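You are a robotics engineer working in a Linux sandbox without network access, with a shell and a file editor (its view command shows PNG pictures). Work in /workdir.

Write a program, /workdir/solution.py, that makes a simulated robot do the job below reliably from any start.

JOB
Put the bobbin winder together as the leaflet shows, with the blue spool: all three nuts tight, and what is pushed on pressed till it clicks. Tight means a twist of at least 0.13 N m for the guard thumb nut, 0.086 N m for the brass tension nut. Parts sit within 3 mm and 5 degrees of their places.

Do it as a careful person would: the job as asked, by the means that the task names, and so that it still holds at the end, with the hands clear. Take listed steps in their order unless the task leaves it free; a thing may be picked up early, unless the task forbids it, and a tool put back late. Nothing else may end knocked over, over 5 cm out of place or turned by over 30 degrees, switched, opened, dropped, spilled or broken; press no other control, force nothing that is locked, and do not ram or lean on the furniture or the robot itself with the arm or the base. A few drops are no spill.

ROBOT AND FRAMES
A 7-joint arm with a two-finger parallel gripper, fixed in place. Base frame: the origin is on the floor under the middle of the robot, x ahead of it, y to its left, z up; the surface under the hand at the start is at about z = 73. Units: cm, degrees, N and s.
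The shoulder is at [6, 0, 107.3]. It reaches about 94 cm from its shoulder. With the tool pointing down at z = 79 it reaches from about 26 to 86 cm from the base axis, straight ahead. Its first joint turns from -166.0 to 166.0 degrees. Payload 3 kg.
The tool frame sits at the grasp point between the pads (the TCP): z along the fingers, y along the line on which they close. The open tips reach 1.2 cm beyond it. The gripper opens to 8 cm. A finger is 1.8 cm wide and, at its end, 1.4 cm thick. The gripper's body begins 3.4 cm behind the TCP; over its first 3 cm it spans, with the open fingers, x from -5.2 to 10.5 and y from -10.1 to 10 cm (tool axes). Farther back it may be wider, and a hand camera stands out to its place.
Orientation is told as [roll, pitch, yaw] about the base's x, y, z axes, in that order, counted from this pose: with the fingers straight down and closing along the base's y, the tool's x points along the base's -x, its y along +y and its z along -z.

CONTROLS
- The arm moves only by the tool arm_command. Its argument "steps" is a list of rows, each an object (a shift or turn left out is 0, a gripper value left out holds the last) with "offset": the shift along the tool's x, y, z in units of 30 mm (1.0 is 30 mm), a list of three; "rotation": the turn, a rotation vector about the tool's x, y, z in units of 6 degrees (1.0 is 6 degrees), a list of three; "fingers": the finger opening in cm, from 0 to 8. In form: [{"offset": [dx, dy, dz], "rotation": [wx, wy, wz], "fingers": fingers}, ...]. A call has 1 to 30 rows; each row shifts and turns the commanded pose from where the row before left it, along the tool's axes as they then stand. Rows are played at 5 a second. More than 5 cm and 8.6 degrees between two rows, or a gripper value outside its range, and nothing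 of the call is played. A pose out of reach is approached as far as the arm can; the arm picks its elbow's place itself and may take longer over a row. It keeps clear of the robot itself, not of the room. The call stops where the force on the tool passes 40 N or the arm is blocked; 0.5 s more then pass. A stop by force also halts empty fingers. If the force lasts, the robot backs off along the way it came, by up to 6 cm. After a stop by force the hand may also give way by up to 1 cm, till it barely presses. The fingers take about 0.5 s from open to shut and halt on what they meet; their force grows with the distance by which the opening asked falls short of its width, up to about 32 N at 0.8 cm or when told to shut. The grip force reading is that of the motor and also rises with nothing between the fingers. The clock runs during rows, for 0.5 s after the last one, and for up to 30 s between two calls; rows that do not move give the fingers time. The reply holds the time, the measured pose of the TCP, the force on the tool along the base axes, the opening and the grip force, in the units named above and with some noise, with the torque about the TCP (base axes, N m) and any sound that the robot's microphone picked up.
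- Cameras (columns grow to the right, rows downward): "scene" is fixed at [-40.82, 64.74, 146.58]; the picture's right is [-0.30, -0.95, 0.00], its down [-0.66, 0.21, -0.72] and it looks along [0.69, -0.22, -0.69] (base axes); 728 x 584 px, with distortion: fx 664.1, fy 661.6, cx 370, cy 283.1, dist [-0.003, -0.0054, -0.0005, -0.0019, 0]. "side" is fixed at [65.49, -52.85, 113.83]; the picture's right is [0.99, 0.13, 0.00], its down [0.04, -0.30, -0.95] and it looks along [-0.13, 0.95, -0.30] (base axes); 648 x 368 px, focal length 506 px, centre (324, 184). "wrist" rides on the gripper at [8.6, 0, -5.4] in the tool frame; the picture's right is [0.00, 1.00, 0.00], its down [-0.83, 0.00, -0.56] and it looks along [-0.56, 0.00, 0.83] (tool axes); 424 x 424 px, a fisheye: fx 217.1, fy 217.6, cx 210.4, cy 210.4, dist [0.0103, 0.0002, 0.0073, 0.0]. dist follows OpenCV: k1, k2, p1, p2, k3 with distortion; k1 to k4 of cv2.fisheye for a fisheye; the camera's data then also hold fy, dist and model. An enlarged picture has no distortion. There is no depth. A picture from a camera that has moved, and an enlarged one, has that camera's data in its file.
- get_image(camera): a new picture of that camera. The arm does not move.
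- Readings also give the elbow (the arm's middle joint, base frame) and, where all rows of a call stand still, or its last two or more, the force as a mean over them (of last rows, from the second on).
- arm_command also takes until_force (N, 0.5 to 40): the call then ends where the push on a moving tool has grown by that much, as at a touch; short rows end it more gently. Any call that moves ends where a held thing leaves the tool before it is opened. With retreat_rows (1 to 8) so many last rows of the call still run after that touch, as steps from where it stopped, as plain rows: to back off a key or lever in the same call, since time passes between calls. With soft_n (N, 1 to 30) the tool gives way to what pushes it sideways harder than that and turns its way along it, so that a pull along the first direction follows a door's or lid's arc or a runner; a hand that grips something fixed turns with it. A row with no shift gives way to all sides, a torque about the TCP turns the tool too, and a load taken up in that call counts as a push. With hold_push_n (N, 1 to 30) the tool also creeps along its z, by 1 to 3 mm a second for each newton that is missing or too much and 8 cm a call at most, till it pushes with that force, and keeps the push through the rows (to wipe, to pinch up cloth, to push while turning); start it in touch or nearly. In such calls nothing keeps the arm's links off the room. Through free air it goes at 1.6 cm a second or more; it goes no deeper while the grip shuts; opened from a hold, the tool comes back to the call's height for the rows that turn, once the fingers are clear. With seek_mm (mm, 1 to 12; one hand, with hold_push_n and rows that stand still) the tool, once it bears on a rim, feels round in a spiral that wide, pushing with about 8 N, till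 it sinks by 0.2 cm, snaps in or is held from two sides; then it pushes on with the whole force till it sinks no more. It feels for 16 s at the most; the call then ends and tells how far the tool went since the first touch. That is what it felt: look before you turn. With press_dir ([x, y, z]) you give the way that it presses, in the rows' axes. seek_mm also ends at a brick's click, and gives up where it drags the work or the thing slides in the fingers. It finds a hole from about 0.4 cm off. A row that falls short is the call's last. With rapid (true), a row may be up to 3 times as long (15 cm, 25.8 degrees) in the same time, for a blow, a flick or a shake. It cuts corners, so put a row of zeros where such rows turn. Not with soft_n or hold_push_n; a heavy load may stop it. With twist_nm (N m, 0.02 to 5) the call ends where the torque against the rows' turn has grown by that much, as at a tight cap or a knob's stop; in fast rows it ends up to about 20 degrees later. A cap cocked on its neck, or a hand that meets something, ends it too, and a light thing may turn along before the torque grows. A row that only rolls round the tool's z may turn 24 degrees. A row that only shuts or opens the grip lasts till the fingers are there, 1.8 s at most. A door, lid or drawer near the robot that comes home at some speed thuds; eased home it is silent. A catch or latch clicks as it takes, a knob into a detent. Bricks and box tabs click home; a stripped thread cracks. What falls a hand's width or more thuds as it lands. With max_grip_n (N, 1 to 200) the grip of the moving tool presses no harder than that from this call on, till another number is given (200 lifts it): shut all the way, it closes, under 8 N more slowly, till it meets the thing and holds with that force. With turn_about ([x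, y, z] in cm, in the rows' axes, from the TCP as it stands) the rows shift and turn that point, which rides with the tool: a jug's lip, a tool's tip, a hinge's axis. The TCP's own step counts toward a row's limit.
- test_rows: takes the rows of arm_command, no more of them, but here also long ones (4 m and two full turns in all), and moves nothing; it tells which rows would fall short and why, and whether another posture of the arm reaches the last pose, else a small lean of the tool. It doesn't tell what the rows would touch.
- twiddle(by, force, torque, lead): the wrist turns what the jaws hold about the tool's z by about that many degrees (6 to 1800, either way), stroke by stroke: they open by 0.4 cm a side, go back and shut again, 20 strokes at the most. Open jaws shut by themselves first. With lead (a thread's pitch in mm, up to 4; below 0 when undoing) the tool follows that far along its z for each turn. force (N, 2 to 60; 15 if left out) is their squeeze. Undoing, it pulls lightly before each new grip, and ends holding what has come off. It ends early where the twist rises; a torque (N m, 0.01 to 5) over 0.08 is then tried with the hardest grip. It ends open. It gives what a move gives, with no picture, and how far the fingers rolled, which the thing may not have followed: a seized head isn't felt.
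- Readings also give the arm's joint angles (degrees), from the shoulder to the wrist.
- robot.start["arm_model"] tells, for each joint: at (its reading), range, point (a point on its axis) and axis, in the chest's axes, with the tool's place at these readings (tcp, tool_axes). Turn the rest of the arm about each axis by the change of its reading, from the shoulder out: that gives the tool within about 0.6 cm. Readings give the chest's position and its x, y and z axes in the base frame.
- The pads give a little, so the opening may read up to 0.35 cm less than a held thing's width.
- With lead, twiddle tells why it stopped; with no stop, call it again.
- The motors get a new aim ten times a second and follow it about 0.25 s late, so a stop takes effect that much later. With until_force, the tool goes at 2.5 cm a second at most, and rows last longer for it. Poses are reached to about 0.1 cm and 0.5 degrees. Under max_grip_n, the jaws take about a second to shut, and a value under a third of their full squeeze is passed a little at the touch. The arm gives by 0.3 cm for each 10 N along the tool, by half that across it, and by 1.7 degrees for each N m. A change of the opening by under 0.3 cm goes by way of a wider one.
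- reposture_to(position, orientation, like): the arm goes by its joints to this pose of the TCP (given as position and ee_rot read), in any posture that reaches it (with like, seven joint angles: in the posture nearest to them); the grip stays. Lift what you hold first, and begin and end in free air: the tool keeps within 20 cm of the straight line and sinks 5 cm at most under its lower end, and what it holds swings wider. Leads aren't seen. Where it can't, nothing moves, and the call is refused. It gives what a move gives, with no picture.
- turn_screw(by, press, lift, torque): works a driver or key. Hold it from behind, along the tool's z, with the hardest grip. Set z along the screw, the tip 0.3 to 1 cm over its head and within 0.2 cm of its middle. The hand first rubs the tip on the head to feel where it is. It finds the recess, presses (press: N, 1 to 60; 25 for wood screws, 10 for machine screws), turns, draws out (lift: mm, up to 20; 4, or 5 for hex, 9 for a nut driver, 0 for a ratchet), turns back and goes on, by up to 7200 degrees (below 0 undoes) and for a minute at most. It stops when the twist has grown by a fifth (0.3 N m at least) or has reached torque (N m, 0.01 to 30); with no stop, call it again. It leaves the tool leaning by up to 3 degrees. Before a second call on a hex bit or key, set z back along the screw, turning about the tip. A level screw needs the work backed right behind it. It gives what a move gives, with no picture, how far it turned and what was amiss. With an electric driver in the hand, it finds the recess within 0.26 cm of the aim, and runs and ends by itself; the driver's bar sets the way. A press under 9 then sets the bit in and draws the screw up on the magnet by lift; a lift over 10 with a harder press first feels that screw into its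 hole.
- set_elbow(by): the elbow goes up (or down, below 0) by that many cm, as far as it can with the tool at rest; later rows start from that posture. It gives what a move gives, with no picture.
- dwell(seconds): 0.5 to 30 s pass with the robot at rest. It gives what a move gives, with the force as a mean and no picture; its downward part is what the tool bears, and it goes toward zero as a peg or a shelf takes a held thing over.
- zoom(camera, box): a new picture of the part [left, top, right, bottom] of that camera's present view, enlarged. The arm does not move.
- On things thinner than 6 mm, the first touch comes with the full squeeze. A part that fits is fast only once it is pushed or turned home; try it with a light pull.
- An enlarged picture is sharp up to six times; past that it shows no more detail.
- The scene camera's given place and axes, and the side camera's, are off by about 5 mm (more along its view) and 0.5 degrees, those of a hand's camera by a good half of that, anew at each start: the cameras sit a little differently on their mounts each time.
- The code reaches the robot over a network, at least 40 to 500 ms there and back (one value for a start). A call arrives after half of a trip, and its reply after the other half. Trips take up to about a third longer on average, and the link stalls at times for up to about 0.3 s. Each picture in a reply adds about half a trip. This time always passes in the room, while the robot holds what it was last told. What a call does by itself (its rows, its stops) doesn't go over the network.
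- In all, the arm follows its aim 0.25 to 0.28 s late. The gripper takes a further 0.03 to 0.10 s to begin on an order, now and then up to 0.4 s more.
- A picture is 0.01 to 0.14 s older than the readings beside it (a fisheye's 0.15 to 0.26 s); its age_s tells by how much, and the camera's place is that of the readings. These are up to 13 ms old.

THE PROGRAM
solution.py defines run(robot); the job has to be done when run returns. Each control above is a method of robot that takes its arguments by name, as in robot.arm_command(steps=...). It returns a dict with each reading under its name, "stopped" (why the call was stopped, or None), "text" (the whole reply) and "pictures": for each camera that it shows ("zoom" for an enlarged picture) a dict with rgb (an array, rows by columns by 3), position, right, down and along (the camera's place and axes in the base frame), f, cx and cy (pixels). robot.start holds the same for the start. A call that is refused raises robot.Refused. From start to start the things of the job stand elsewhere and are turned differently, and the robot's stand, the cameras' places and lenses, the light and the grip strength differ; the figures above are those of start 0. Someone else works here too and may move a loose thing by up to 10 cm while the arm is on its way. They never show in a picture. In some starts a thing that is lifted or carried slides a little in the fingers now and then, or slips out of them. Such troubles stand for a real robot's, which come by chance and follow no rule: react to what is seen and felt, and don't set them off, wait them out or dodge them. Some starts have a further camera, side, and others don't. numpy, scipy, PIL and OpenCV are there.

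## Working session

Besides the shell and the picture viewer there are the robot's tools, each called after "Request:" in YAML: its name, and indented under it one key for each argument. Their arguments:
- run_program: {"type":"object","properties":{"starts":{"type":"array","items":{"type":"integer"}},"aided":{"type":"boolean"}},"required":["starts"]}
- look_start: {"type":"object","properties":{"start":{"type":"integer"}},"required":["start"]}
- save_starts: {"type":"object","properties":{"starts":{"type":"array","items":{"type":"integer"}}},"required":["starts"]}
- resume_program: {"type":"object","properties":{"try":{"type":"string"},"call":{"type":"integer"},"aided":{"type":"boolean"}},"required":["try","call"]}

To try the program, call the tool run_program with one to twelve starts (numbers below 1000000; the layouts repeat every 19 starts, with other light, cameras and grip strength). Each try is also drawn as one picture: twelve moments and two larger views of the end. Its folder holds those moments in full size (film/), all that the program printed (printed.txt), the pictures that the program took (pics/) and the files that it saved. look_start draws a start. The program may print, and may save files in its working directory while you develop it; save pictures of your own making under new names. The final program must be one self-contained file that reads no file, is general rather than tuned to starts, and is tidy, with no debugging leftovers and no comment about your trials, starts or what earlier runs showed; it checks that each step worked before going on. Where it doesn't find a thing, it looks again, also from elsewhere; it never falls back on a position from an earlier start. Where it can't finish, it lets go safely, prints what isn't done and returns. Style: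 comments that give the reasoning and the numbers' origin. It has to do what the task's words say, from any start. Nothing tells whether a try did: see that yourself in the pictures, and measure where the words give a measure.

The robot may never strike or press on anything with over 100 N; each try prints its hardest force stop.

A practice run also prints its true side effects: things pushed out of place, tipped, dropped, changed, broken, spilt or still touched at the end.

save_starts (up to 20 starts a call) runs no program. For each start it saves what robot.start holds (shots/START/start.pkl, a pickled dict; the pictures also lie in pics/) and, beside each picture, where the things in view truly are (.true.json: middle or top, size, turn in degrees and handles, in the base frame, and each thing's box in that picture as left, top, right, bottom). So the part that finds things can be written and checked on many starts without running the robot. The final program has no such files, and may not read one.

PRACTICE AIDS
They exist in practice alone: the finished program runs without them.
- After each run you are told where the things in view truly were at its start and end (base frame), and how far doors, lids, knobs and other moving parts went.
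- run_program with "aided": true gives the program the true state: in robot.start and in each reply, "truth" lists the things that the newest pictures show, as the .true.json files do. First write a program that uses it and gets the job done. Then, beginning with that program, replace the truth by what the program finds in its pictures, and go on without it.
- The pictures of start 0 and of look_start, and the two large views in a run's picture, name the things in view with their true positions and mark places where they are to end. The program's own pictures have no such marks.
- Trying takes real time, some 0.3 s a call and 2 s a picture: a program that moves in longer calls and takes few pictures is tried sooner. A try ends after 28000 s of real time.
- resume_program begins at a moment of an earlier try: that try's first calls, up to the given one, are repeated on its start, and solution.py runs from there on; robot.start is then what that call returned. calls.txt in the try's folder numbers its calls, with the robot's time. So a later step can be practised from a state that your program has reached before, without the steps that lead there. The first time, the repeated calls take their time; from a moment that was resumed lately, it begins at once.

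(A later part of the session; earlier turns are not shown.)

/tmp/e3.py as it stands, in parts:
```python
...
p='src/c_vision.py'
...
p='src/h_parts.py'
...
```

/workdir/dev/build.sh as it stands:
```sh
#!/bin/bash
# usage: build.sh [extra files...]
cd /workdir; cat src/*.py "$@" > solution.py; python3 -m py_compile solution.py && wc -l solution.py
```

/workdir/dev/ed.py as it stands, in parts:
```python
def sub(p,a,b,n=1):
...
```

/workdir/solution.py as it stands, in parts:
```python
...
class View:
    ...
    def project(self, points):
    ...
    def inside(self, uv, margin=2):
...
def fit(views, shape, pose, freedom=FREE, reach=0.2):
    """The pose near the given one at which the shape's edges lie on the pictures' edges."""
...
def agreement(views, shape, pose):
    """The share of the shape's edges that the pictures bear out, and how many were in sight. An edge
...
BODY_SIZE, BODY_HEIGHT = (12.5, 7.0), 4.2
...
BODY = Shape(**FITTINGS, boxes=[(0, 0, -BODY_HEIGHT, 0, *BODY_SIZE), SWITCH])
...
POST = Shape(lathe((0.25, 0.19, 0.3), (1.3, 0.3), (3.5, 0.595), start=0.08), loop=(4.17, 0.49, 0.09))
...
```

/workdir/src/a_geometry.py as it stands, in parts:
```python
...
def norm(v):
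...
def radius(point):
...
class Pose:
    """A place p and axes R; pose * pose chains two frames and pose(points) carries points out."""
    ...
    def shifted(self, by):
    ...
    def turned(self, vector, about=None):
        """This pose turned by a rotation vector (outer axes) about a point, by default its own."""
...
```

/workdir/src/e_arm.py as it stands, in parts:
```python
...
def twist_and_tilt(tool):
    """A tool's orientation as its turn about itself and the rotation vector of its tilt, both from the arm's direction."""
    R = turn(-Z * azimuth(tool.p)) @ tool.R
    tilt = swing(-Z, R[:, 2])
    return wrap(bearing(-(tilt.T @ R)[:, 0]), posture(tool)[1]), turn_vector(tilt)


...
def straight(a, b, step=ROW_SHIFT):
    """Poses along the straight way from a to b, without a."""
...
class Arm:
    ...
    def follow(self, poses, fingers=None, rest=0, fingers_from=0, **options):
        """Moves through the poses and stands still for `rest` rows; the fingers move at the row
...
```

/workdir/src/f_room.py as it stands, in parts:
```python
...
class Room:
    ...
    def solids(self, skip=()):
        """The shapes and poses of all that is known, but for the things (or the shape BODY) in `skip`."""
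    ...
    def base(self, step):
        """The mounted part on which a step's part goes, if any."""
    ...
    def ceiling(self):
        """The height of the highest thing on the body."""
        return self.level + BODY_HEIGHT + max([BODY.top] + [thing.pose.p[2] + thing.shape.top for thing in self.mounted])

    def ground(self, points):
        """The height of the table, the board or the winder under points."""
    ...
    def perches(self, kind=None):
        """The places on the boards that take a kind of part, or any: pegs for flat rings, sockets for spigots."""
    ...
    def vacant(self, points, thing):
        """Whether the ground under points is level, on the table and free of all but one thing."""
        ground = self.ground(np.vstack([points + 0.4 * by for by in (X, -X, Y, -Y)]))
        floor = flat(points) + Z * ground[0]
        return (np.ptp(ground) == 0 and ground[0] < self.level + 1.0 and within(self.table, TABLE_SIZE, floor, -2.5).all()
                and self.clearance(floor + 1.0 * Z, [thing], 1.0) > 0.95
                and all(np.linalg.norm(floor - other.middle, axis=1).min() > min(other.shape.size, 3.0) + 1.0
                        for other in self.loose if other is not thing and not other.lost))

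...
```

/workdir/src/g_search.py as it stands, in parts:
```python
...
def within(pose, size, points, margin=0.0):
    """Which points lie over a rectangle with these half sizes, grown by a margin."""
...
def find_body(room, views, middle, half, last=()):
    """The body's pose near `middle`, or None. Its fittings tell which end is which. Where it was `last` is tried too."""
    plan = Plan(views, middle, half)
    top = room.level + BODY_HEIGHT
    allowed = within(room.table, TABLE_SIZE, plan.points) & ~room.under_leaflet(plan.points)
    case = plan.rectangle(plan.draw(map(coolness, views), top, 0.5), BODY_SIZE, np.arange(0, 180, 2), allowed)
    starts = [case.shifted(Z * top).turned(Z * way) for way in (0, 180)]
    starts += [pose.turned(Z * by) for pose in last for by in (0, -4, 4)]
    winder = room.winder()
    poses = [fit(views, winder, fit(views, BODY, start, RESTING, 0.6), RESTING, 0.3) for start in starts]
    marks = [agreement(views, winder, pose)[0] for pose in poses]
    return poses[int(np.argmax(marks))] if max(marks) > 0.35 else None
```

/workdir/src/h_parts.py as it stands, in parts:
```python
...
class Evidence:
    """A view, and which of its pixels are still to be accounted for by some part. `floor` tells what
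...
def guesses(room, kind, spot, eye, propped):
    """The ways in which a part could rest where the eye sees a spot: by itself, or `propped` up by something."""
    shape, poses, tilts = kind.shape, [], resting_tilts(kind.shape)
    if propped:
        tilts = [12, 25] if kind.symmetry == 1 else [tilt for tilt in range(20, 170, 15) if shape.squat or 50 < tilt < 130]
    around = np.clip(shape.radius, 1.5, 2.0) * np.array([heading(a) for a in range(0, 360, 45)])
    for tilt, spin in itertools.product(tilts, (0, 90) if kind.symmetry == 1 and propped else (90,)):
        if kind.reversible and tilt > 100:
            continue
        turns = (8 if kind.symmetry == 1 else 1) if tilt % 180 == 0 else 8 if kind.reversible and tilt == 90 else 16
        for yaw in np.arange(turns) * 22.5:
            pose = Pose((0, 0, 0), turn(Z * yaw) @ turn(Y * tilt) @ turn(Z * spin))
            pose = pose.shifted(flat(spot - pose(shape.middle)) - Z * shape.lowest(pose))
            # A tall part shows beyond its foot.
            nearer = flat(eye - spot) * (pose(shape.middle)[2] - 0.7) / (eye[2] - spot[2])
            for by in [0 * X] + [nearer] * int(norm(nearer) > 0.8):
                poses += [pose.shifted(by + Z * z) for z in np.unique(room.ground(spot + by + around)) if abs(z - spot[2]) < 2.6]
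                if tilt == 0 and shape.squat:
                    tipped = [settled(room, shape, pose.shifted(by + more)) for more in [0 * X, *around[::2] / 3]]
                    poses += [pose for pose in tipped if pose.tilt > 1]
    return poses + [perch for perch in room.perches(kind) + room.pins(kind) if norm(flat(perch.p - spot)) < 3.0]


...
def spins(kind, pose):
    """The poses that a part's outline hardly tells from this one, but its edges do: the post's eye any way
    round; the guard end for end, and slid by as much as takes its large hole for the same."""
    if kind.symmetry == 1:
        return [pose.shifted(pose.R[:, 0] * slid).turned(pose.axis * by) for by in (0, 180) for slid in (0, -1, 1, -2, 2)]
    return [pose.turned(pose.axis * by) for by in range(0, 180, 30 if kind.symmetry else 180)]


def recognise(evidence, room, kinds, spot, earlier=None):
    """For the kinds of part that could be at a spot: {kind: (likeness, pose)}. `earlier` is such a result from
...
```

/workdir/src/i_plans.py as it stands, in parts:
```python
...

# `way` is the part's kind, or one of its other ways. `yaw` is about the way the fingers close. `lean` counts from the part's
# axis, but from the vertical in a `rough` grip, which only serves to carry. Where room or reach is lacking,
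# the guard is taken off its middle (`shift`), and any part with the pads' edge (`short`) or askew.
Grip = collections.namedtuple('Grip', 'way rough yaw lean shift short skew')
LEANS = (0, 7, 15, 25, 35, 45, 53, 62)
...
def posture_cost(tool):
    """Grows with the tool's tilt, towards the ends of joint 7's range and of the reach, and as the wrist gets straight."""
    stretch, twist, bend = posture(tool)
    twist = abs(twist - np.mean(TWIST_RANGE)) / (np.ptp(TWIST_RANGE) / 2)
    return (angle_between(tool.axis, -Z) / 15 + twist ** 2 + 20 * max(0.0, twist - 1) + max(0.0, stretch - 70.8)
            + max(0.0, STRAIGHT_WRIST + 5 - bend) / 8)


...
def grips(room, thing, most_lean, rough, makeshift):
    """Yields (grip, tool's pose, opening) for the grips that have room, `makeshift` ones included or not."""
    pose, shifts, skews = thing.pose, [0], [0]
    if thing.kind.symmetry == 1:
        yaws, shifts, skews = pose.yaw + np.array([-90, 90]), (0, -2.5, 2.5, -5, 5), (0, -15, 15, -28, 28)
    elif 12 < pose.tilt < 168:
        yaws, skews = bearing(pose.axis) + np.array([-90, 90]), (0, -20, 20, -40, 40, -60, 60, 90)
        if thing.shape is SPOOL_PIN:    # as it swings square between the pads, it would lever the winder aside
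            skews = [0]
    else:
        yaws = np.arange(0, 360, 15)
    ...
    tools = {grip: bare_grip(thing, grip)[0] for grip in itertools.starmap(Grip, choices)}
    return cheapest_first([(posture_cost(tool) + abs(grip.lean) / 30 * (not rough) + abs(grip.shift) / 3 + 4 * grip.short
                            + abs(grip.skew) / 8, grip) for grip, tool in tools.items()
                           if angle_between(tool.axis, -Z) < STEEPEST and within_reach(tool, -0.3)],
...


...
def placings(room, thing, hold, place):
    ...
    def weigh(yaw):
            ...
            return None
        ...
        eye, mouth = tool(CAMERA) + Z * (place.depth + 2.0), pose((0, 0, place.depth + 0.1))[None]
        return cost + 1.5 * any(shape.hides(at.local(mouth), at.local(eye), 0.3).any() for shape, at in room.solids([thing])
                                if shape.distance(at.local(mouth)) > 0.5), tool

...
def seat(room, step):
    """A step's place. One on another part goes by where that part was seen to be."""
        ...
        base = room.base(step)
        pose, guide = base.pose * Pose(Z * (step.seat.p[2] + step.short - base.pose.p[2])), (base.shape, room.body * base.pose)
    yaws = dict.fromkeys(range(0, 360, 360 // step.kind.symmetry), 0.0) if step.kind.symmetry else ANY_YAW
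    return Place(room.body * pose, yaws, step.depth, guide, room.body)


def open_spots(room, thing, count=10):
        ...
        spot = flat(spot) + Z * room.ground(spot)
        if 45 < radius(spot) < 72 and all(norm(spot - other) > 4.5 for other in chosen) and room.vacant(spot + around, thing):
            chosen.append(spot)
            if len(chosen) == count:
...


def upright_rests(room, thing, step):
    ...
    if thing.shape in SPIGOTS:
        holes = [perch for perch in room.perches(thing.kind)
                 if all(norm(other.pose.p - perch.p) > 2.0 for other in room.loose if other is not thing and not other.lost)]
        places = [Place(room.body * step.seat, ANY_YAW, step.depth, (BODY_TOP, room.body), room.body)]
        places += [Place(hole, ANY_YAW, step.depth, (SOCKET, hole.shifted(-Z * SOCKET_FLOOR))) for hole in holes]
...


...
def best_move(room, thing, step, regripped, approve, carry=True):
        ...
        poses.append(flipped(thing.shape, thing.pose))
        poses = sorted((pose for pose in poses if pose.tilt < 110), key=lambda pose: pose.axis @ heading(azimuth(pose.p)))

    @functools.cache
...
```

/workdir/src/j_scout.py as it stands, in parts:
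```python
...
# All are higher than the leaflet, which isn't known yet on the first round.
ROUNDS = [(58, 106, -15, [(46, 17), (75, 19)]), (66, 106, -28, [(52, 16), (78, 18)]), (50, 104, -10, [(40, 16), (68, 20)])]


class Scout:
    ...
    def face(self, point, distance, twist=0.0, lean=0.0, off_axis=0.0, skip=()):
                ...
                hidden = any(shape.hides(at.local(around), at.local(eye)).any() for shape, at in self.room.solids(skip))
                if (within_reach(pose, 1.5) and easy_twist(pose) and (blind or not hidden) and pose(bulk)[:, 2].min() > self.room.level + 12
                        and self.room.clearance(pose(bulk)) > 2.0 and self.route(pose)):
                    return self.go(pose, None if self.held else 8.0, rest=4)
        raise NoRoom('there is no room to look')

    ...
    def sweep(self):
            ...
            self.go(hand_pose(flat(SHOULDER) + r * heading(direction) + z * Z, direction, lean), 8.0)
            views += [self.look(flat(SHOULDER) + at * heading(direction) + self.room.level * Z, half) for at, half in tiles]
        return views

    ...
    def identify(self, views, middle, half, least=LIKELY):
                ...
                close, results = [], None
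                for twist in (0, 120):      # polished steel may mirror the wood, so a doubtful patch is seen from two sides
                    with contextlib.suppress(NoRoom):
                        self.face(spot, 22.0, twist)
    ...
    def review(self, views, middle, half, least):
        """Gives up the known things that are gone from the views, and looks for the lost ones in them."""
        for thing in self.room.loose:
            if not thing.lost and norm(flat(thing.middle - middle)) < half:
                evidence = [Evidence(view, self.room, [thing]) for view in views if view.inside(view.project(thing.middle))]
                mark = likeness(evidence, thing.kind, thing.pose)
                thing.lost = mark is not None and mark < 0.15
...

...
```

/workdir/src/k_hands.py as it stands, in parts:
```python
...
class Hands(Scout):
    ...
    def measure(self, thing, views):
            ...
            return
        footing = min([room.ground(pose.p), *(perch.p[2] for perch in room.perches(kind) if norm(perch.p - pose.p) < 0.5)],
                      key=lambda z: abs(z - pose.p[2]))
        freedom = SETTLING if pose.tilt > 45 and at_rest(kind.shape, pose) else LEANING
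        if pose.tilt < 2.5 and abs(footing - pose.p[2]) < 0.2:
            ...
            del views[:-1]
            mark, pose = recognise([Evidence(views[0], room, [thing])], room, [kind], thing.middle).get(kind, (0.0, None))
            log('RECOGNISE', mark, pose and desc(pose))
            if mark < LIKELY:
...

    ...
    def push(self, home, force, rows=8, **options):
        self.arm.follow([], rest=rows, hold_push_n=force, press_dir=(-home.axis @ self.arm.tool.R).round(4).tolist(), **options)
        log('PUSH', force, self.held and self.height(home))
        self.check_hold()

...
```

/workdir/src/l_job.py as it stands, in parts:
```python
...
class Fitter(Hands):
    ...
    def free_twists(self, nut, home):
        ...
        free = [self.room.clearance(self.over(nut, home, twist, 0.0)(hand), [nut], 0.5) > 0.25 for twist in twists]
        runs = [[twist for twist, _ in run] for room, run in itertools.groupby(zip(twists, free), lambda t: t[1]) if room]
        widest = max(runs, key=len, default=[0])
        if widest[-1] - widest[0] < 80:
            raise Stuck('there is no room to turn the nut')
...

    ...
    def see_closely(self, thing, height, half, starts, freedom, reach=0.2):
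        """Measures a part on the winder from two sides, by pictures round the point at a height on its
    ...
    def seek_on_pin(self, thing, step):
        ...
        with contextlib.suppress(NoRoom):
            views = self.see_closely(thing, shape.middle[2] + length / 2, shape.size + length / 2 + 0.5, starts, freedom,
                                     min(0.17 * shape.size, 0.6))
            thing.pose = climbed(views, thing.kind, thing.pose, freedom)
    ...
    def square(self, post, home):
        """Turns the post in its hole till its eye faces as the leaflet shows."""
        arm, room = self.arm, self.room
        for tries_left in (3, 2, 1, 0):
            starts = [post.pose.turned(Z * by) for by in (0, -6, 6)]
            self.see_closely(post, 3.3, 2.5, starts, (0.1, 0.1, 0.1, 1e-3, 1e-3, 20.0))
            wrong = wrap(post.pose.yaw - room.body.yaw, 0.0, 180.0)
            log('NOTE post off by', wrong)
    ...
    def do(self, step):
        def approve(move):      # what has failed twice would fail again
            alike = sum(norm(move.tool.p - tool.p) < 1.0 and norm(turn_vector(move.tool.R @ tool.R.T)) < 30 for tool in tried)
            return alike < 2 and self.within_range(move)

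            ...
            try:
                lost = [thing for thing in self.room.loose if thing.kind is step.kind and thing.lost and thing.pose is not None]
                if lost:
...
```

```bash
cd /workdir; cat > /tmp/e.py <<'EOF'
exec(open('/workdir/dev/ed.py').read())
sub('src/e_arm.py','''"""A tool's orientation as its turn about itself and the rotation vector of its tilt, both from the arm's direction."""''',
'''"""A tool's turn about itself and the rotation vector of its tilt, both counted from the arm's direction."""''')
sub('src/f_room.py','''        return self.level + BODY_HEIGHT + max([BODY.top] + [thing.pose.p[2] + thing.shape.top for thing in self.mounted])
''','''        tops = [thing.pose.p[2] + thing.shape.top for thing in self.mounted]
        return self.level + BODY_HEIGHT + max([BODY.top, *tops])
''')
sub('src/f_room.py','''ground[0] < self.level + 1.0 and within(self.table''','''ground[0] < self.level + 1.0
                and within(self.table''')
sub('src/g_search.py','''which end is which. Where it was `last` is tried too."""''','''which end is which. Where it was
    `last` is tried too."""''')
sub('src/h_parts.py','''        tilts = [12, 25] if kind.symmetry == 1 else [tilt for tilt in range(20, 170, 15) if shape.squat or 50 < tilt < 130]
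''','''        tilts = ([12, 25] if kind.symmetry == 1
                 else [tilt for tilt in range(20, 170, 15) if shape.squat or 50 < tilt < 130])
''')
sub('src/h_parts.py','''                poses += [pose.shifted(by + Z * z) for z in np.unique(room.ground(spot + by + around)) if abs(z - spot[2]) < 2.6]
''','''                poses += [pose.shifted(by + Z * z) for z in np.unique(room.ground(spot + by + around))
                          if abs(z - spot[2]) < 2.6]
''')
sub('src/h_parts.py','''.turned(pose.axis * by) for by in (0, 180) for slid in (0, -1, 1, -2, 2)]''','''.turned(pose.axis * by)
                for by in (0, 180) for slid in (0, -1, 1, -2, 2)]''')
sub('src/i_plans.py','''# `way` is the part's kind, or one of its other ways. `yaw` is about the way the fingers close. `lean` counts from the part's
# axis, but from the vertical in a `rough` grip, which only serves to carry. Where room or reach is lacking,
# the guard is taken off its middle (`shift`), and any part with the pads' edge (`short`) or askew.
''','''# `way` is the part's kind, or one of its other ways. `yaw` is about the way the fingers close. `lean` counts
# from the part's axis, but from the vertical in a `rough` grip, which only serves to carry. Where room or reach
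# is lacking, the guard is taken off its middle (`shift`), and any part with the pads' edge (`short`) or askew.
''')
sub('src/i_plans.py','''"""Grows with the tool's tilt, towards the ends of joint 7's range and of the reach, and as the wrist gets straight."""''',
'''"""Grows with the tool's tilt, towards the ends of joint 7's range and of the reach, and with a straight wrist."""''')
sub('src/i_plans.py','''+ abs(grip.shift) / 3 + 4 * grip.short
                            + abs(grip.skew) / 8, grip)''','''+ abs(grip.shift) / 3
                            + 4 * grip.short + abs(grip.skew) / 8, grip)''')
sub('src/i_plans.py','''0.3).any() for shape, at in room.solids([thing])
                                if shape.distance''','''0.3).any()
                                for shape, at in room.solids([thing]) if shape.distance''')
sub('src/i_plans.py','''        pose, guide = base.pose * Pose(Z * (step.seat.p[2] + step.short - base.pose.p[2])), (base.shape, room.body * base.pose)
''','''        pose = base.pose * Pose(Z * (step.seat.p[2] + step.short - base.pose.p[2]))
        guide = (base.shape, room.body * base.pose)
''')
sub('src/i_plans.py','''        if 45 < radius(spot) < 72 and all(norm(spot - other) > 4.5 for other in chosen) and room.vacant(spot + around, thing):
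''','''        apart = all(norm(spot - other) > 4.5 for other in chosen)
        if 45 < radius(spot) < 72 and apart and room.vacant(spot + around, thing):
''')
sub('src/i_plans.py','''        holes = [perch for perch in room.perches(thing.kind)
                 if all(norm(other.pose.p - perch.p) > 2.0 for other in room.loose if other is not thing and not other.lost)]
''','''        others = [other.pose.p for other in room.loose if other is not thing and not other.lost]
        holes = [perch for perch in room.perches(thing.kind) if all(norm(other - perch.p) > 2.0 for other in others)]
''')
sub('src/i_plans.py','''if pose.tilt < 110), key=lambda''','''if pose.tilt < 110),
                       key=lambda''')
sub('src/j_scout.py','''(78, 18)]), (50, 104''','''(78, 18)]),
          (50, 104''')
sub('src/j_scout.py','''(blind or not hidden) and pose(bulk)[:, 2].min() > self.room.level + 12
''','''(blind or not hidden)
                        and pose(bulk)[:, 2].min() > self.room.level + 12
''')
sub('src/j_scout.py','''self.room.level * Z, half) for at, half in tiles]''','''self.room.level * Z, half)
                      for at, half in tiles]''')
sub('src/j_scout.py','''                for twist in (0, 120):      # polished steel may mirror the wood, so a doubtful patch is seen from two sides
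''','''                # Polished steel may mirror the wood, so a doubtful patch is seen from two sides.
                for twist in (0, 120):
''')
sub('src/j_scout.py','''[thing]) for view in views if view.inside(view.project(thing.middle))]''','''[thing]) for view in views
                            if view.inside(view.project(thing.middle))]''')
sub('src/k_hands.py','''        footing = min([room.ground(pose.p), *(perch.p[2] for perch in room.perches(kind) if norm(perch.p - pose.p) < 0.5)],
                      key=lambda z: abs(z - pose.p[2]))
''','''        floors = [perch.p[2] for perch in room.perches(kind) if norm(perch.p - pose.p) < 0.5]
        footing = min([room.ground(pose.p), *floors], key=lambda z: abs(z - pose.p[2]))
''')
sub('src/k_hands.py','''            mark, pose = recognise([Evidence(views[0], room, [thing])], room, [kind], thing.middle).get(kind, (0.0, None))
''','''            found = recognise([Evidence(views[0], room, [thing])], room, [kind], thing.middle)
            mark, pose = found.get(kind, (0.0, None))
''')
sub('src/k_hands.py','''        self.arm.follow([], rest=rows, hold_push_n=force, press_dir=(-home.axis @ self.arm.tool.R).round(4).tolist(), **options)
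''','''        inward = (-home.axis @ self.arm.tool.R).round(4).tolist()
        self.arm.follow([], rest=rows, hold_push_n=force, press_dir=inward, **options)
''')
sub('src/l_job.py','''        runs = [[twist for twist, _ in run] for room, run in itertools.groupby(zip(twists, free), lambda t: t[1]) if room]
''','''        runs = [[twist for twist, _ in run]
                for room, run in itertools.groupby(zip(twists, free), lambda pair: pair[1]) if room]
''')
sub('src/l_job.py','''shape.size + length / 2 + 0.5, starts, freedom,
                                     min(''','''shape.size + length / 2 + 0.5,
                                     starts, freedom, min(''')
sub('src/l_job.py','''tool.R.T)) < 30 for tool in tried)''','''tool.R.T)) < 30
                        for tool in tried)''')
sub('src/l_job.py','''for thing in self.room.loose if thing.kind is step.kind and thing.lost and thing.pose is not None]''','''for thing in self.room.loose
                        if thing.kind is step.kind and thing.lost and thing.pose is not None]''')
sub('src/l_job.py','''            starts = [post.pose.turned(Z * by) for by in (0, -6, 6)]
            self.see_closely(post, 3.3, 2.5, starts, (0.1, 0.1, 0.1, 1e-3, 1e-3, 20.0))
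''','''            views = self.see_closely(post, 3.3, 2.5, [post.pose], freedom)
            # The eye's outline changes little with its turn, so a single fit stops early.
            fits = [fit(views, POST, post.pose.turned(Z * by), freedom, 0.2) for by in range(-8, 9, 2)]
            post.pose = max(fits, key=lambda pose: agreement(views, POST, pose)[0])
''')
sub('src/l_job.py','''        arm, room = self.arm, self.room
        for tries_left in (3, 2, 1, 0):
''','''        arm, room, freedom = self.arm, self.room, (0.1, 0.1, 0.1, 1e-3, 1e-3, 20.0)
        for tries_left in (3, 2, 1, 0):
''')
EOF
python3 /tmp/e.py && python3 dev/final.py; python3 -m pyflakes solution.py 2>&1 | head; grep -n "def turned" -A6 src/a_geometry.py; grep -n "as why" solution.py; grep -nE "log\(|TAG|save_state|desc\(" solution.py
```

```text
2662 lines
[]
python3.13: No module named pyflakes
112:    def turned(self, vector, about=None):
113-        """This pose turned by a rotation vector (outer axes) about a point, by default its own."""
114-        about, R = self.p if about is None else about, turn(vector)
115-        return Pose(about + R @ (self.p - about), R @ self.R)
116-
117-    @property
118-    def axis(self):
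860:        except self.robot.Refused as why:       # the rows before fell short, so the next pose is too far
2628:            except Stuck as why:
2658:    except Stuck as why:
361:        level, ground = np.log(self.smooth.mean(2) + DARK), np.float32(ground)
375:        plain = face & (off < 0.08) & (np.abs(np.log(level / np.median(level[face]))) < 0.5)
454:    r, g, b = np.moveaxis(np.log(rgb + DARK / 2), -1, 0)
```

```bash
cd /workdir; cp -r src dev/old/src_031; dev/build.sh dev/hooks.py
```

```text
2747 solution.py
```

Request:
run_program:
  starts: [138,139,140,141,142,143,144,145,146,147]

```text
start 138: the program ran to its end; ended at 1321 s after 789 calls; force stops 0; side effects: none; picture: runs/031_start138/film.png
truly, at the start (base frame, cm): bobbin winder body middle [53.6, 30.2, 77.1], turned -89.0 degrees; drive wheel middle [41.5, 19.5, 74.9], turned 22.0 degrees; wheel guard middle [61.7, 9.1, 74.7], turned 22.0 degrees; tension disc middle [40.9, 53.8, 74.8], turned -94.0 degrees; tension disc middle [41.4, 59.8, 74.8], turned -94.0 degrees; tension spring middle [66.3, 62.4, 74.5], turned -16.0 degrees; felt pad middle [51.1, 63.1, 74.8], turned -94.0 degrees; tall blue spool middle [65.9, 55.5, 76.4], turned -141.0 degrees; motor pulley middle [51.9, -11.5, 74.4], turned -176.0 degrees; guard thumb nut middle [62.5, -14.9, 73.6], turned -175.0 degrees; guard thumb nut middle [57.8, -1.9, 74.4], turned -58.0 degrees; empty bobbin middle [39.2, 34.6, 73.5], turned -35.0 degrees; speed knob middle [74.2, -8.0, 73.9], turned -131.0 degrees; thread guide post middle [62.8, -4.2, 74.4], turned -117.0 degrees; brass tension nut middle [59.5, 62.4, 74.4], turned 135.0 degrees; spool pin middle [50.5, 54.1, 78.6], turned -94.0 degrees
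truly, at the end (base frame, cm): bobbin winder body middle [53.6, 30.2, 77.1], turned -90.0 degrees; drive wheel middle [56.6, 24.1, 79.3], turned 67.0 degrees; wheel guard middle [56.6, 25.1, 78.1], turned -90.0 degrees; tension disc middle [49.3, 36.1, 78.2], turned -123.0 degrees; tension disc middle [49.4, 36.1, 78.6], turned -111.0 degrees; tension spring middle [49.3, 36.2, 79.5], turned 147.0 degrees; felt pad middle [56.6, 38.7, 79.7], turned -94.0 degrees; tall blue spool middle [56.6, 38.8, 82.5], turned -112.0 degrees; motor pulley middle [56.6, 27.7, 78.0], turned -113.0 degrees; guard thumb nut middle [56.6, 20.0, 79.7], turned 150.0 degrees; guard thumb nut middle [56.6, 30.2, 79.7], turned -19.0 degrees; empty bobbin middle [56.6, 24.1, 80.6], turned 27.0 degrees; speed knob middle [49.4, 22.6, 78.3], turned -115.0 degrees; thread guide post middle [49.1, 29.6, 79.7], turned 90.0 degrees; brass tension nut middle [49.3, 36.1, 80.8], turned 125.0 degrees; spool pin middle [56.6, 38.7, 81.9], turned -112.0 degrees
The bobbin winder is put together.

start 139: the program ran to its end; ended at 1290 s after 800 calls; force stops 0; side effects: none; picture: runs/031_start139/film.png
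truly, at the start (base frame, cm): bobbin winder body middle [52.5, 44.1, 77.1], turned -48.0 degrees; drive wheel middle [47.7, 28.2, 74.9], turned -170.0 degrees; wheel guard middle [83.7, 30.0, 74.5], turned 73.0 degrees; tension disc middle [28.5, 46.2, 74.8], turned -45.0 degrees; tension disc middle [24.3, 50.4, 74.8], turned -45.0 degrees; tension spring middle [35.4, 62.2, 74.5], turned 49.0 degrees; felt pad middle [28.1, 60.0, 74.8], turned -45.0 degrees; tall blue spool middle [33.1, 48.6, 76.4], turned 55.0 degrees; motor pulley middle [58.8, 25.1, 73.6], turned 75.0 degrees; guard thumb nut middle [59.1, 13.1, 74.4], turned 178.0 degrees; guard thumb nut middle [67.3, 44.6, 73.6], turned 24.0 degrees; empty bobbin middle [60.5, 17.9, 74.3], turned -125.0 degrees; speed knob middle [87.3, 9.5, 74.7], turned -141.0 degrees; thread guide post middle [75.2, 9.2, 74.4], turned -176.0 degrees; brass tension nut middle [18.3, 47.3, 73.6], turned -157.0 degrees; spool pin middle [34.5, 53.6, 78.6], turned -45.0 degrees
truly, at the end (base frame, cm): bobbin winder body middle [52.5, 44.1, 77.1], turned -48.0 degrees; drive wheel middle [58.8, 41.5, 79.3], turned -158.0 degrees; wheel guard middle [58.1, 42.3, 78.1], turned -49.0 degrees; tension disc middle [45.4, 45.8, 78.2], turned -145.0 degrees; tension disc middle [45.5, 45.8, 78.6], turned -94.0 degrees; tension spring middle [45.4, 45.8, 79.5], turned 32.0 degrees; felt pad middle [49.1, 52.5, 79.7], turned -63.0 degrees; tall blue spool middle [49.2, 52.5, 82.5], turned 53.0 degrees; motor pulley middle [56.4, 44.2, 78.0], turned 88.0 degrees; guard thumb nut middle [61.5, 38.4, 79.7], turned 155.0 degrees; guard thumb nut middle [54.8, 46.0, 79.7], turned 17.0 degrees; empty bobbin middle [58.8, 41.5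, 80.6], turned -99.0 degrees; speed knob middle [54.3, 35.7, 78.3], turned -50.0 degrees; thread guide post middle [49.5, 40.7, 79.7], turned 133.0 degrees; brass tension nut middle [45.4, 45.8, 80.8], turned -153.0 degrees; spool pin middle [49.2, 52.5, 81.9], turned -48.0 degrees
An attempt at the motor pulley failed: the motor pulley is not where it was.
The bobbin winder is put together.

start 140: the program ran to its end; ended at 1703 s after 938 calls; force stops 0; side effects: none; picture: runs/031_start140/film.png
truly, at the start (base frame, cm): bobbin winder body middle [38.2, 39.5, 77.1], turned 32.0 degrees; drive wheel middle [68.6, 29.3, 75.7], turned -156.0 degrees; wheel guard middle [78.3, 9.9, 73.9], turned 43.0 degrees; tension disc middle [14.7, 52.3, 74.8], turned -45.0 degrees; tension disc middle [10.4, 56.6, 74.8], turned -45.0 degrees; tension spring middle [37.1, 81.2, 73.7], turned 1.0 degrees; felt pad middle [14.3, 66.1, 74.8], turned -45.0 degrees; tall blue spool middle [35.8, 72.5, 74.7], turned 138.0 degrees; motor pulley middle [58.9, 20.6, 74.4], turned 159.0 degrees; guard thumb nut middle [56.4, 30.0, 74.4], turned 131.0 degrees; guard thumb nut middle [63.4, -1.3, 73.6], turned 74.0 degrees; empty bobbin middle [61.4, 33.2, 74.3], turned -29.0 degrees; speed knob middle [75.1, 23.9, 74.7], turned -112.0 degrees; thread guide post middle [55.8, 37.1, 74.4], turned -89.0 degrees; brass tension nut middle [17.5, 69.7, 74.4], turned 40.0 degrees; spool pin middle [20.7, 59.8, 78.6], turned -45.0 degrees
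truly, at the end (base frame, cm): bobbin winder body middle [38.2, 39.4, 77.1], turned 31.0 degrees; drive wheel middle [41.8, 45.1, 79.3], turned -140.0 degrees; wheel guard middle [41.0, 44.6, 78.1], turned 32.0 degrees; tension disc middle [35.1, 32.7, 78.2], turned 144.0 degrees; tension disc middle [35.2, 32.7, 78.6], turned -103.0 degrees; tension spring middle [35.2, 32.7, 79.5], turned 157.0 degrees; felt pad middle [29.4, 37.5, 79.7], turned -58.0 degrees; tall blue spool middle [29.4, 37.5, 82.5], turned 60.0 degrees; motor pulley middle [38.7, 43.2, 78.0], turned 130.0 degrees; guard thumb nut middle [36.6, 41.9, 79.7], turned 118.0 degrees; guard thumb nut middle [45.3, 47.3, 79.7], turned 58.0 degrees; empty bobbin middle [41.8, 45.1, 80.6], turned -28.0 degrees; speed knob middle [46.8, 39.7, 78.3], turned -85.0 degrees; thread guide post middle [40.9, 35.8, 79.7], turned 30.0 degrees; brass tension nut middle [35.2, 32.7, 80.8], turned 56.0 degrees; spool pin middle [29.3, 37.5, 81.9], turned -58.0 degrees
An attempt at the guide post failed: the guide post slipped out.
An attempt at the guide post failed: the guide post slipped in the fingers.
An attempt at the tension disc failed: the tension disc cannot be brought to its place as it is held.
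An attempt at the spring failed: the spring lies otherwise than it seemed to.
The bobbin winder is put together.

start 141: the program ran to its end; ended at 1595 s after 815 calls; force stops 0; side effects: none; picture: runs/031_start141/film.png
truly, at the start (base frame, cm): bobbin winder body middle [43.0, 42.2, 77.1], turned -136.0 degrees; drive wheel middle [47.8, 24.6, 75.7], turned 62.0 degrees; wheel guard middle [84.0, 25.7, 73.9], turned 64.0 degrees; tension disc middle [14.6, 53.5, 74.8], turned -45.0 degrees; tension disc middle [10.3, 57.7, 74.8], turned -45.0 degrees; tension spring middle [22.9, 36.7, 73.7], turned -53.0 degrees; felt pad middle [14.1, 67.3, 74.8], turned -45.0 degrees; tall blue spool middle [33.1, 67.8, 76.4], turned 20.0 degrees; motor pulley middle [21.2, 46.9, 73.6], turned 45.0 degrees; guard thumb nut middle [24.0, 43.9, 73.6], turned -100.0 degrees; guard thumb nut middle [33.9, 56.2, 73.6], turned -117.0 degrees; empty bobbin middle [73.3, 43.0, 73.5], turned 81.0 degrees; speed knob middle [69.2, 16.4, 74.7], turned 65.0 degrees; thread guide post middle [55.0, 31.3, 74.4], turned -174.0 degrees; brass tension nut middle [-2.4, 68.8, 74.4], turned -9.0 degrees; spool pin middle [20.5, 61.0, 78.6], turned -45.0 degrees
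truly, at the end (base frame, cm): bobbin winder body middle [42.9, 42.1, 77.1], turned -136.0 degrees; drive wheel middle [40.5, 35.8, 79.3], turned 76.0 degrees; wheel guard middle [41.2, 36.4, 78.1], turned -136.0 degrees; tension disc middle [44.3, 49.4, 78.2], turned -62.0 degrees; tension disc middle [44.2, 49.3, 78.6], turned -91.0 degrees; tension spring middle [44.3, 49.3, 79.5], turned 4.0 degrees; felt pad middle [51.1, 46.0, 79.7], turned -75.0 degrees; tall blue spool middle [51.2, 46.0, 82.5], turned -10.0 degrees; motor pulley middle [43.1, 38.3, 78.0], turned -26.0 degrees; guard thumb nut middle [37.6, 32.9, 79.7], turned -148.0 degrees; guard thumb nut middle [44.9, 40.0, 79.7], turned -168.0 degrees; empty bobbin middle [40.5, 35.8, 80.6], turned 154.0 degrees; speed knob middle [34.5, 40.0, 78.3], turned 93.0 degrees; thread guide post middle [39.4, 45.0, 79.7], turned 44.0 degrees; brass tension nut middle [44.3, 49.3, 80.8], turned -75.0 degrees; spool pin middle [51.1, 45.9, 81.9], turned -76.0 degrees
An attempt at the guide post failed: the guide post cannot be brought to its place as it is held.
The bobbin winder is put together.

start 142: the program ran to its end; ended at 1542 s after 887 calls; force stops 0; side effects: none; picture: runs/031_start142/film.png
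truly, at the start (base frame, cm): bobbin winder body middle [49.7, 44.2, 77.1], turned 49.0 degrees; drive wheel middle [85.1, 16.8, 75.7], turned -161.0 degrees; wheel guard middle [75.7, 7.6, 74.7], turned -99.0 degrees; tension disc middle [28.5, 53.2, 74.8], turned -45.0 degrees; tension disc middle [24.3, 57.5, 74.8], turned -45.0 degrees; tension spring middle [20.2, 67.0, 74.5], turned 95.0 degrees; felt pad middle [28.1, 67.0, 74.8], turned -45.0 degrees; tall blue spool middle [25.7, 74.7, 76.4], turned -112.0 degrees; motor pulley middle [72.7, 38.2, 74.4], turned -108.0 degrees; guard thumb nut middle [70.0, 28.6, 74.4], turned 97.0 degrees; guard thumb nut middle [66.4, 19.7, 74.4], turned 168.0 degrees; empty bobbin middle [51.5, 29.0, 73.5], turned -69.0 degrees; speed knob middle [63.3, 37.9, 73.9], turned 4.0 degrees; thread guide post middle [86.4, 29.0, 74.4], turned -44.0 degrees; brass tension nut middle [11.1, 78.5, 73.6], turned -44.0 degrees; spool pin middle [34.5, 60.7, 78.6], turned -45.0 degrees
truly, at the end (base frame, cm): bobbin winder body middle [49.7, 44.1, 77.1], turned 49.0 degrees; drive wheel middle [51.5, 50.7, 79.3], turned -97.0 degrees; wheel guard middle [50.8, 50.1, 78.1], turned 49.0 degrees; tension disc middle [49.0, 36.9, 78.2], turned -124.0 degrees; tension disc middle [49.0, 36.8, 78.6], turned -102.0 degrees; tension spring middle [49.0, 36.9, 79.5], turned 67.0 degrees; felt pad middle [41.9, 39.8, 79.7], turned -56.0 degrees; tall blue spool middle [41.9, 39.8, 82.5], turned -160.0 degrees; motor pulley middle [49.1, 48.0, 78.0], turned -134.0 degrees; guard thumb nut middle [47.5, 46.1, 79.7], turned 84.0 degrees; guard thumb nut middle [54.2, 53.8, 79.7], turned 174.0 degrees; empty bobbin middle [51.5, 50.7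, 80.6], turned -96.0 degrees; speed knob middle [57.8, 47.0, 78.3], turned -22.0 degrees; thread guide post middle [53.5, 41.6, 79.7], turned -132.0 degrees; brass tension nut middle [49.0, 36.9, 80.8], turned -124.0 degrees; spool pin middle [41.9, 39.8, 81.9], turned -56.0 degrees
An attempt at the tension disc failed: the tension disc slipped out.
An attempt at the tension disc failed: the tension disc cannot be brought to its place as it is held.
An attempt at the tension disc failed: the tension disc slipped out.
The bobbin winder is put together.

start 143: the program ran to its end; ended at 1291 s after 764 calls; force stops 0; side effects: none; picture: runs/031_start143/film.png
truly, at the start (base frame, cm): bobbin winder body middle [44.2, 35.2, 77.1], turned -139.0 degrees; drive wheel middle [59.2, 15.0, 75.7], turned -102.0 degrees; wheel guard middle [83.8, 17.0, 74.4], turned -97.0 degrees; tension disc middle [19.9, 47.9, 74.8], turned -42.0 degrees; tension disc middle [15.5, 51.9, 74.8], turned -42.0 degrees; tension spring middle [30.4, 40.0, 73.7], turned -138.0 degrees; felt pad middle [19.0, 61.7, 74.8], turned -42.0 degrees; tall blue spool middle [2.9, 81.1, 75.6], turned -20.0 degrees; motor pulley middle [71.5, 12.7, 74.4], turned 96.0 degrees; guard thumb nut middle [29.0, 44.6, 73.6], turned 95.0 degrees; guard thumb nut middle [71.6, 29.6, 74.4], turned 32.0 degrees; empty bobbin middle [48.9, 24.3, 74.3], turned 114.0 degrees; speed knob middle [78.8, 2.9, 73.9], turned 156.0 degrees; thread guide post middle [66.3, 6.3, 74.4], turned -11.0 degrees; brass tension nut middle [30.8, 63.2, 74.4], turned -38.0 degrees; spool pin middle [25.6, 55.6, 78.6], turned -42.0 degrees
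truly, at the end (base frame, cm): bobbin winder body middle [44.1, 35.1, 77.1], turned -138.0 degrees; drive wheel middle [41.6, 28.9, 79.3], turned -76.0 degrees; wheel guard middle [42.4, 29.6, 78.2], turned -138.0 degrees; tension disc middle [45.9, 42.2, 78.2], turned -62.0 degrees; tension disc middle [45.9, 42.3, 78.6], turned -91.0 degrees; tension spring middle [45.9, 42.2, 79.5], turned -157.0 degrees; felt pad middle [52.4, 38.6, 79.7], turned -77.0 degrees; tall blue spool middle [52.5, 38.6, 82.5], turned -69.0 degrees; motor pulley middle [44.3, 31.2, 78.0], turned 76.0 degrees; guard thumb nut middle [46.1, 32.9, 79.8], turned 42.0 degrees; guard thumb nut middle [38.5, 26.1, 79.8], turned 10.0 degrees; empty bobbin middle [41.6, 28.9, 80.6], turned 140.0 degrees; speed knob middle [35.7, 33.3, 78.3], turned -162.0 degrees; thread guide post middle [40.8, 38.2, 79.7], turned 44.0 degrees; brass tension nut middle [45.8, 42.3, 80.8], turned -80.0 degrees; spool pin middle [52.5, 38.6, 81.9], turned -78.0 degrees
An attempt at the wheel guard failed: the wheel guard slipped out.
The bobbin winder is put together.

start 144: the program ran to its end; ended at 30 s after 21 calls; force stops 0; side effects: none; picture: runs/031_start144/film.png
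truly, at the start (base frame, cm): bobbin winder body middle [60.1, 44.0, 77.1], turned 121.0 degrees; drive wheel middle [59.7, 18.1, 74.9], turned 13.0 degrees; wheel guard middle [89.2, 26.0, 74.7], turned 81.0 degrees; tension disc middle [35.6, 46.2, 74.8], turned -45.0 degrees; tension disc middle [31.3, 50.4, 74.8], turned -45.0 degrees; tension spring middle [24.5, 48.9, 73.7], turned -46.0 degrees; felt pad middle [35.2, 60.0, 74.8], turned -45.0 degrees; tall blue spool middle [41.0, 36.0, 75.6], turned 23.0 degrees; motor pulley middle [44.7, 31.7, 73.6], turned 93.0 degrees; guard thumb nut middle [74.7, 34.6, 73.6], turned 108.0 degrees; guard thumb nut middle [53.0, 24.8, 73.6], turned 53.0 degrees; empty bobbin middle [93.8, -0.6, 73.5], turned 91.0 degrees; speed knob middle [74.2, 15.4, 74.7], turned 103.0 degrees; thread guide post middle [90.5, 13.2, 74.4], turned 30.0 degrees; brass tension nut middle [23.0, 63.9, 74.4], turned 120.0 degrees; spool pin middle [41.6, 53.6, 78.6], turned -45.0 degrees
truly, at the end (base frame, cm): bobbin winder body middle [60.1, 44.0, 77.1], turned 121.0 degrees; drive wheel middle [59.7, 18.1, 74.9], turned 13.0 degrees; wheel guard middle [89.2, 26.0, 74.7], turned 81.0 degrees; tension disc middle [35.6, 46.2, 74.8], turned -45.0 degrees; tension disc middle [31.3, 50.4, 74.8], turned -45.0 degrees; tension spring middle [24.5, 48.9, 73.7], turned -46.0 degrees; felt pad middle [35.2, 60.0, 74.8], turned -45.0 degrees; tall blue spool middle [41.0, 36.0, 75.6], turned 23.0 degrees; motor pulley middle [44.7, 31.7, 73.6], turned 93.0 degrees; guard thumb nut middle [74.7, 34.6, 73.6], turned 108.0 degrees; guard thumb nut middle [53.0, 24.8, 73.6], turned 53.0 degrees; empty bobbin middle [93.8, -0.6, 73.5],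 turned 91.0 degrees; speed knob middle [74.2, 15.4, 74.7], turned 103.0 degrees; thread guide post middle [90.5, 13.2, 74.4], turned 30.0 degrees; brass tension nut middle [23.0, 63.9, 74.4], turned 120.0 degrees; spool pin middle [41.6, 53.6, 78.6], turned -45.0 degrees
Stopped because the hand did not arrive (None). Not fitted: drive wheel, motor pulley, wheel guard, thumb nut, thumb nut, guide post, speed knob, bobbin, tension disc, tension disc, spring, brass nut, spool pin, felt pad, blue spool, spool cap.

start 145: the program ran to its end; ended at 1189 s after 730 calls; force stops 0; side effects: none; picture: runs/031_start145/film.png
truly, at the start (base frame, cm): bobbin winder body middle [38.1, 40.2, 77.1], turned 158.0 degrees; drive wheel middle [71.0, 3.3, 74.9], turned -47.0 degrees; wheel guard middle [46.3, 11.1, 74.7], turned -14.0 degrees; tension disc middle [14.4, 46.2, 74.8], turned -45.0 degrees; tension disc middle [10.1, 50.4, 74.8], turned -45.0 degrees; tension spring middle [0.3, 54.9, 74.5], turned -50.0 degrees; felt pad middle [14.0, 60.0, 74.8], turned -45.0 degrees; tall blue spool middle [-7.3, 64.2, 75.6], turned -163.0 degrees; motor pulley middle [66.9, -1.4, 73.6], turned -14.0 degrees; guard thumb nut middle [83.0, 12.6, 73.6], turned -87.0 degrees; guard thumb nut middle [53.3, 24.5, 74.4], turned 99.0 degrees; empty bobbin middle [66.5, 10.5, 74.3], turned -99.0 degrees; speed knob middle [70.4, 21.6, 74.7], turned 18.0 degrees; thread guide post middle [65.2, 17.1, 74.4], turned -179.0 degrees; brass tension nut middle [0.6, 62.6, 74.4], turned 5.0 degrees; spool pin middle [20.4, 53.6, 78.6], turned -45.0 degrees
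truly, at the end (base frame, cm): bobbin winder body middle [37.9, 40.2, 77.1], turned 158.0 degrees; drive wheel middle [31.2, 39.7, 79.3], turned 6.0 degrees; wheel guard middle [32.2, 39.2, 78.1], turned 158.0 degrees; tension disc middle [45.2, 41.8, 78.2], turned -39.0 degrees; tension disc middle [45.1, 41.9, 78.6], turned -68.0 degrees; tension spring middle [45.0, 41.9, 79.5], turned -88.0 degrees; felt pad middle [44.7, 34.2, 79.7], turned -83.0 degrees; tall blue spool middle [44.7, 34.1, 82.5], turned 129.0 degrees; motor pulley middle [34.5, 38.3, 78.0], turned 98.0 degrees; guard thumb nut middle [27.4, 41.2, 79.7], turned -69.0 degrees; guard thumb nut middle [36.8, 37.4, 79.7], turned 89.0 degrees; empty bobbin middle [31.2, 39.7, 80.6], turned -47.0 degrees; speed knob middle [32.6, 46.9, 78.3], turned 71.0 degrees; thread guide post middle [39.2, 44.5, 79.7], turned -23.0 degrees; brass tension nut middle [45.1, 41.8, 80.8], turned -53.0 degrees; spool pin middle [44.7, 34.1, 81.9], turned -83.0 degrees
An attempt at the guide post failed: the guide post lies otherwise than it seemed to.
An attempt at the guide post failed: the guide post lies otherwise than it seemed to.
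The bobbin winder is put together.

start 146: the program ran to its end; ended at 1255 s after 750 calls; force stops 0; side effects: none; picture: runs/031_start146/film.png
truly, at the start (base frame, cm): bobbin winder body middle [39.2, 50.1, 77.1], turned -34.0 degrees; drive wheel middle [64.4, 15.4, 75.7], turned -72.0 degrees; wheel guard middle [52.3, 29.7, 74.7], turned -146.0 degrees; tension disc middle [14.4, 53.2, 74.8], turned -45.0 degrees; tension disc middle [10.1, 57.5, 74.8], turned -45.0 degrees; tension spring middle [35.0, 76.3, 73.7], turned 85.0 degrees; felt pad middle [14.0, 67.0, 74.8], turned -45.0 degrees; tall blue spool middle [1.6, 70.3, 76.4], turned 15.0 degrees; motor pulley middle [58.8, 23.3, 74.4], turned -121.0 degrees; guard thumb nut middle [78.5, 33.7, 73.6], turned 27.0 degrees; guard thumb nut middle [22.3, 46.2, 73.6], turned -88.0 degrees; empty bobbin middle [29.8, 34.1, 73.5], turned -61.0 degrees; speed knob middle [57.1, 9.8, 74.7], turned 121.0 degrees; thread guide post middle [54.0, 15.5, 74.4], turned -109.0 degrees; brass tension nut middle [-2.4, 74.6, 73.6], turned 2.0 degrees; spool pin middle [20.4, 60.7, 78.6], turned -45.0 degrees
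truly, at the end (base frame, cm): bobbin winder body middle [39.2, 49.9, 77.1], turned -34.0 degrees; drive wheel middle [45.8, 49.1, 79.3], turned -30.0 degrees; wheel guard middle [45.0, 49.5, 78.1], turned -34.0 degrees; tension disc middle [31.8, 49.8, 78.2], turned -57.0 degrees; tension disc middle [31.8, 49.7, 78.6], turned -79.0 degrees; tension spring middle [31.8, 49.9, 79.5], turned 127.0 degrees; felt pad middle [33.8, 57.2, 79.7], turned -49.0 degrees; tall blue spool middle [33.7, 57.3, 82.5], turned -4.0 degrees; motor pulley middle [42.9, 51.0, 78.0], turned -57.0 degrees; guard thumb nut middle [49.3, 46.7, 79.7], turned 33.0 degrees; guard thumb nut middle [40.8, 52.4, 79.7], turned -81.0 degrees; empty bobbin middle [45.8, 49.1, 80.6], turned -20.0 degrees; speed knob middle [43.0, 42.3, 78.3], turned 163.0 degrees; thread guide post middle [37.1, 45.9, 79.7], turned 146.0 degrees; brass tension nut middle [31.8, 49.8, 80.8], turned -57.0 degrees; spool pin middle [33.8, 57.2, 81.9], turned -49.0 degrees
An attempt at the tension disc failed: the fingers missed the tension disc.
The bobbin winder is put together.

start 147: the program ran to its end; ended at 1283 s after 725 calls; force stops 0; side effects: none; picture: runs/031_start147/film.png
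truly, at the start (base frame, cm): bobbin winder body middle [58.4, 36.0, 77.1], turned -41.0 degrees; drive wheel middle [67.9, 5.1, 75.7], turned -29.0 degrees; wheel guard middle [53.5, 13.5, 74.4], turned 79.0 degrees; tension disc middle [31.0, 35.6, 74.8], turned -44.0 degrees; tension disc middle [26.7, 39.8, 74.8], turned -44.0 degrees; tension spring middle [39.7, 48.9, 74.5], turned 51.0 degrees; felt pad middle [30.4, 49.4, 74.8], turned -44.0 degrees; tall blue spool middle [26.0, 58.4, 76.4], turned 74.0 degrees; motor pulley middle [83.0, 31.8, 73.6], turned 166.0 degrees; guard thumb nut middle [43.3, 22.2, 73.6], turned -102.0 degrees; guard thumb nut middle [89.5, 14.6, 74.0], turned -70.0 degrees; empty bobbin middle [72.8, 20.0, 74.3], turned 120.0 degrees; speed knob middle [80.4, -12.5, 73.9], turned 31.0 degrees; thread guide post middle [85.6, -1.1, 75.4], turned -52.0 degrees; brass tension nut middle [47.1, 52.4, 74.4], turned -164.0 degrees; spool pin middle [36.9, 43.1, 78.6], turned -44.0 degrees
truly, at the end (base frame, cm): bobbin winder body middle [58.4, 36.0, 77.1], turned -40.0 degrees; drive wheel middle [64.9, 34.3, 79.3], turned 5.0 degrees; wheel guard middle [64.2, 35.0, 78.2], turned -41.0 degrees; tension disc middle [51.1, 36.6, 78.2], turned -17.0 degrees; tension disc middle [51.1, 36.7, 78.6], turned -17.0 degrees; tension spring middle [51.1, 36.7, 79.5], turned 25.0 degrees; felt pad middle [53.8, 43.9, 79.7], turned -54.0 degrees; tall blue spool middle [53.8, 43.9, 82.5], turned 49.0 degrees; motor pulley middle [62.2, 36.6, 78.0], turned 70.0 degrees; guard thumb nut middle [60.3, 38.3, 79.8], turned -104.0 degrees; guard thumb nut middle [68.1, 31.6, 79.8], turned -105.0 degrees; empty bobbin middle [64.9, 34.3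, 80.6], turned 155.0 degrees; speed knob middle [61.3, 27.9, 78.3], turned 96.0 degrees; thread guide post middle [55.8, 32.2, 79.7], turned -41.0 degrees; brass tension nut middle [51.1, 36.7, 80.8], turned 172.0 degrees; spool pin middle [53.9, 43.8, 81.9], turned -53.0 degrees
The bobbin winder is put together.
```

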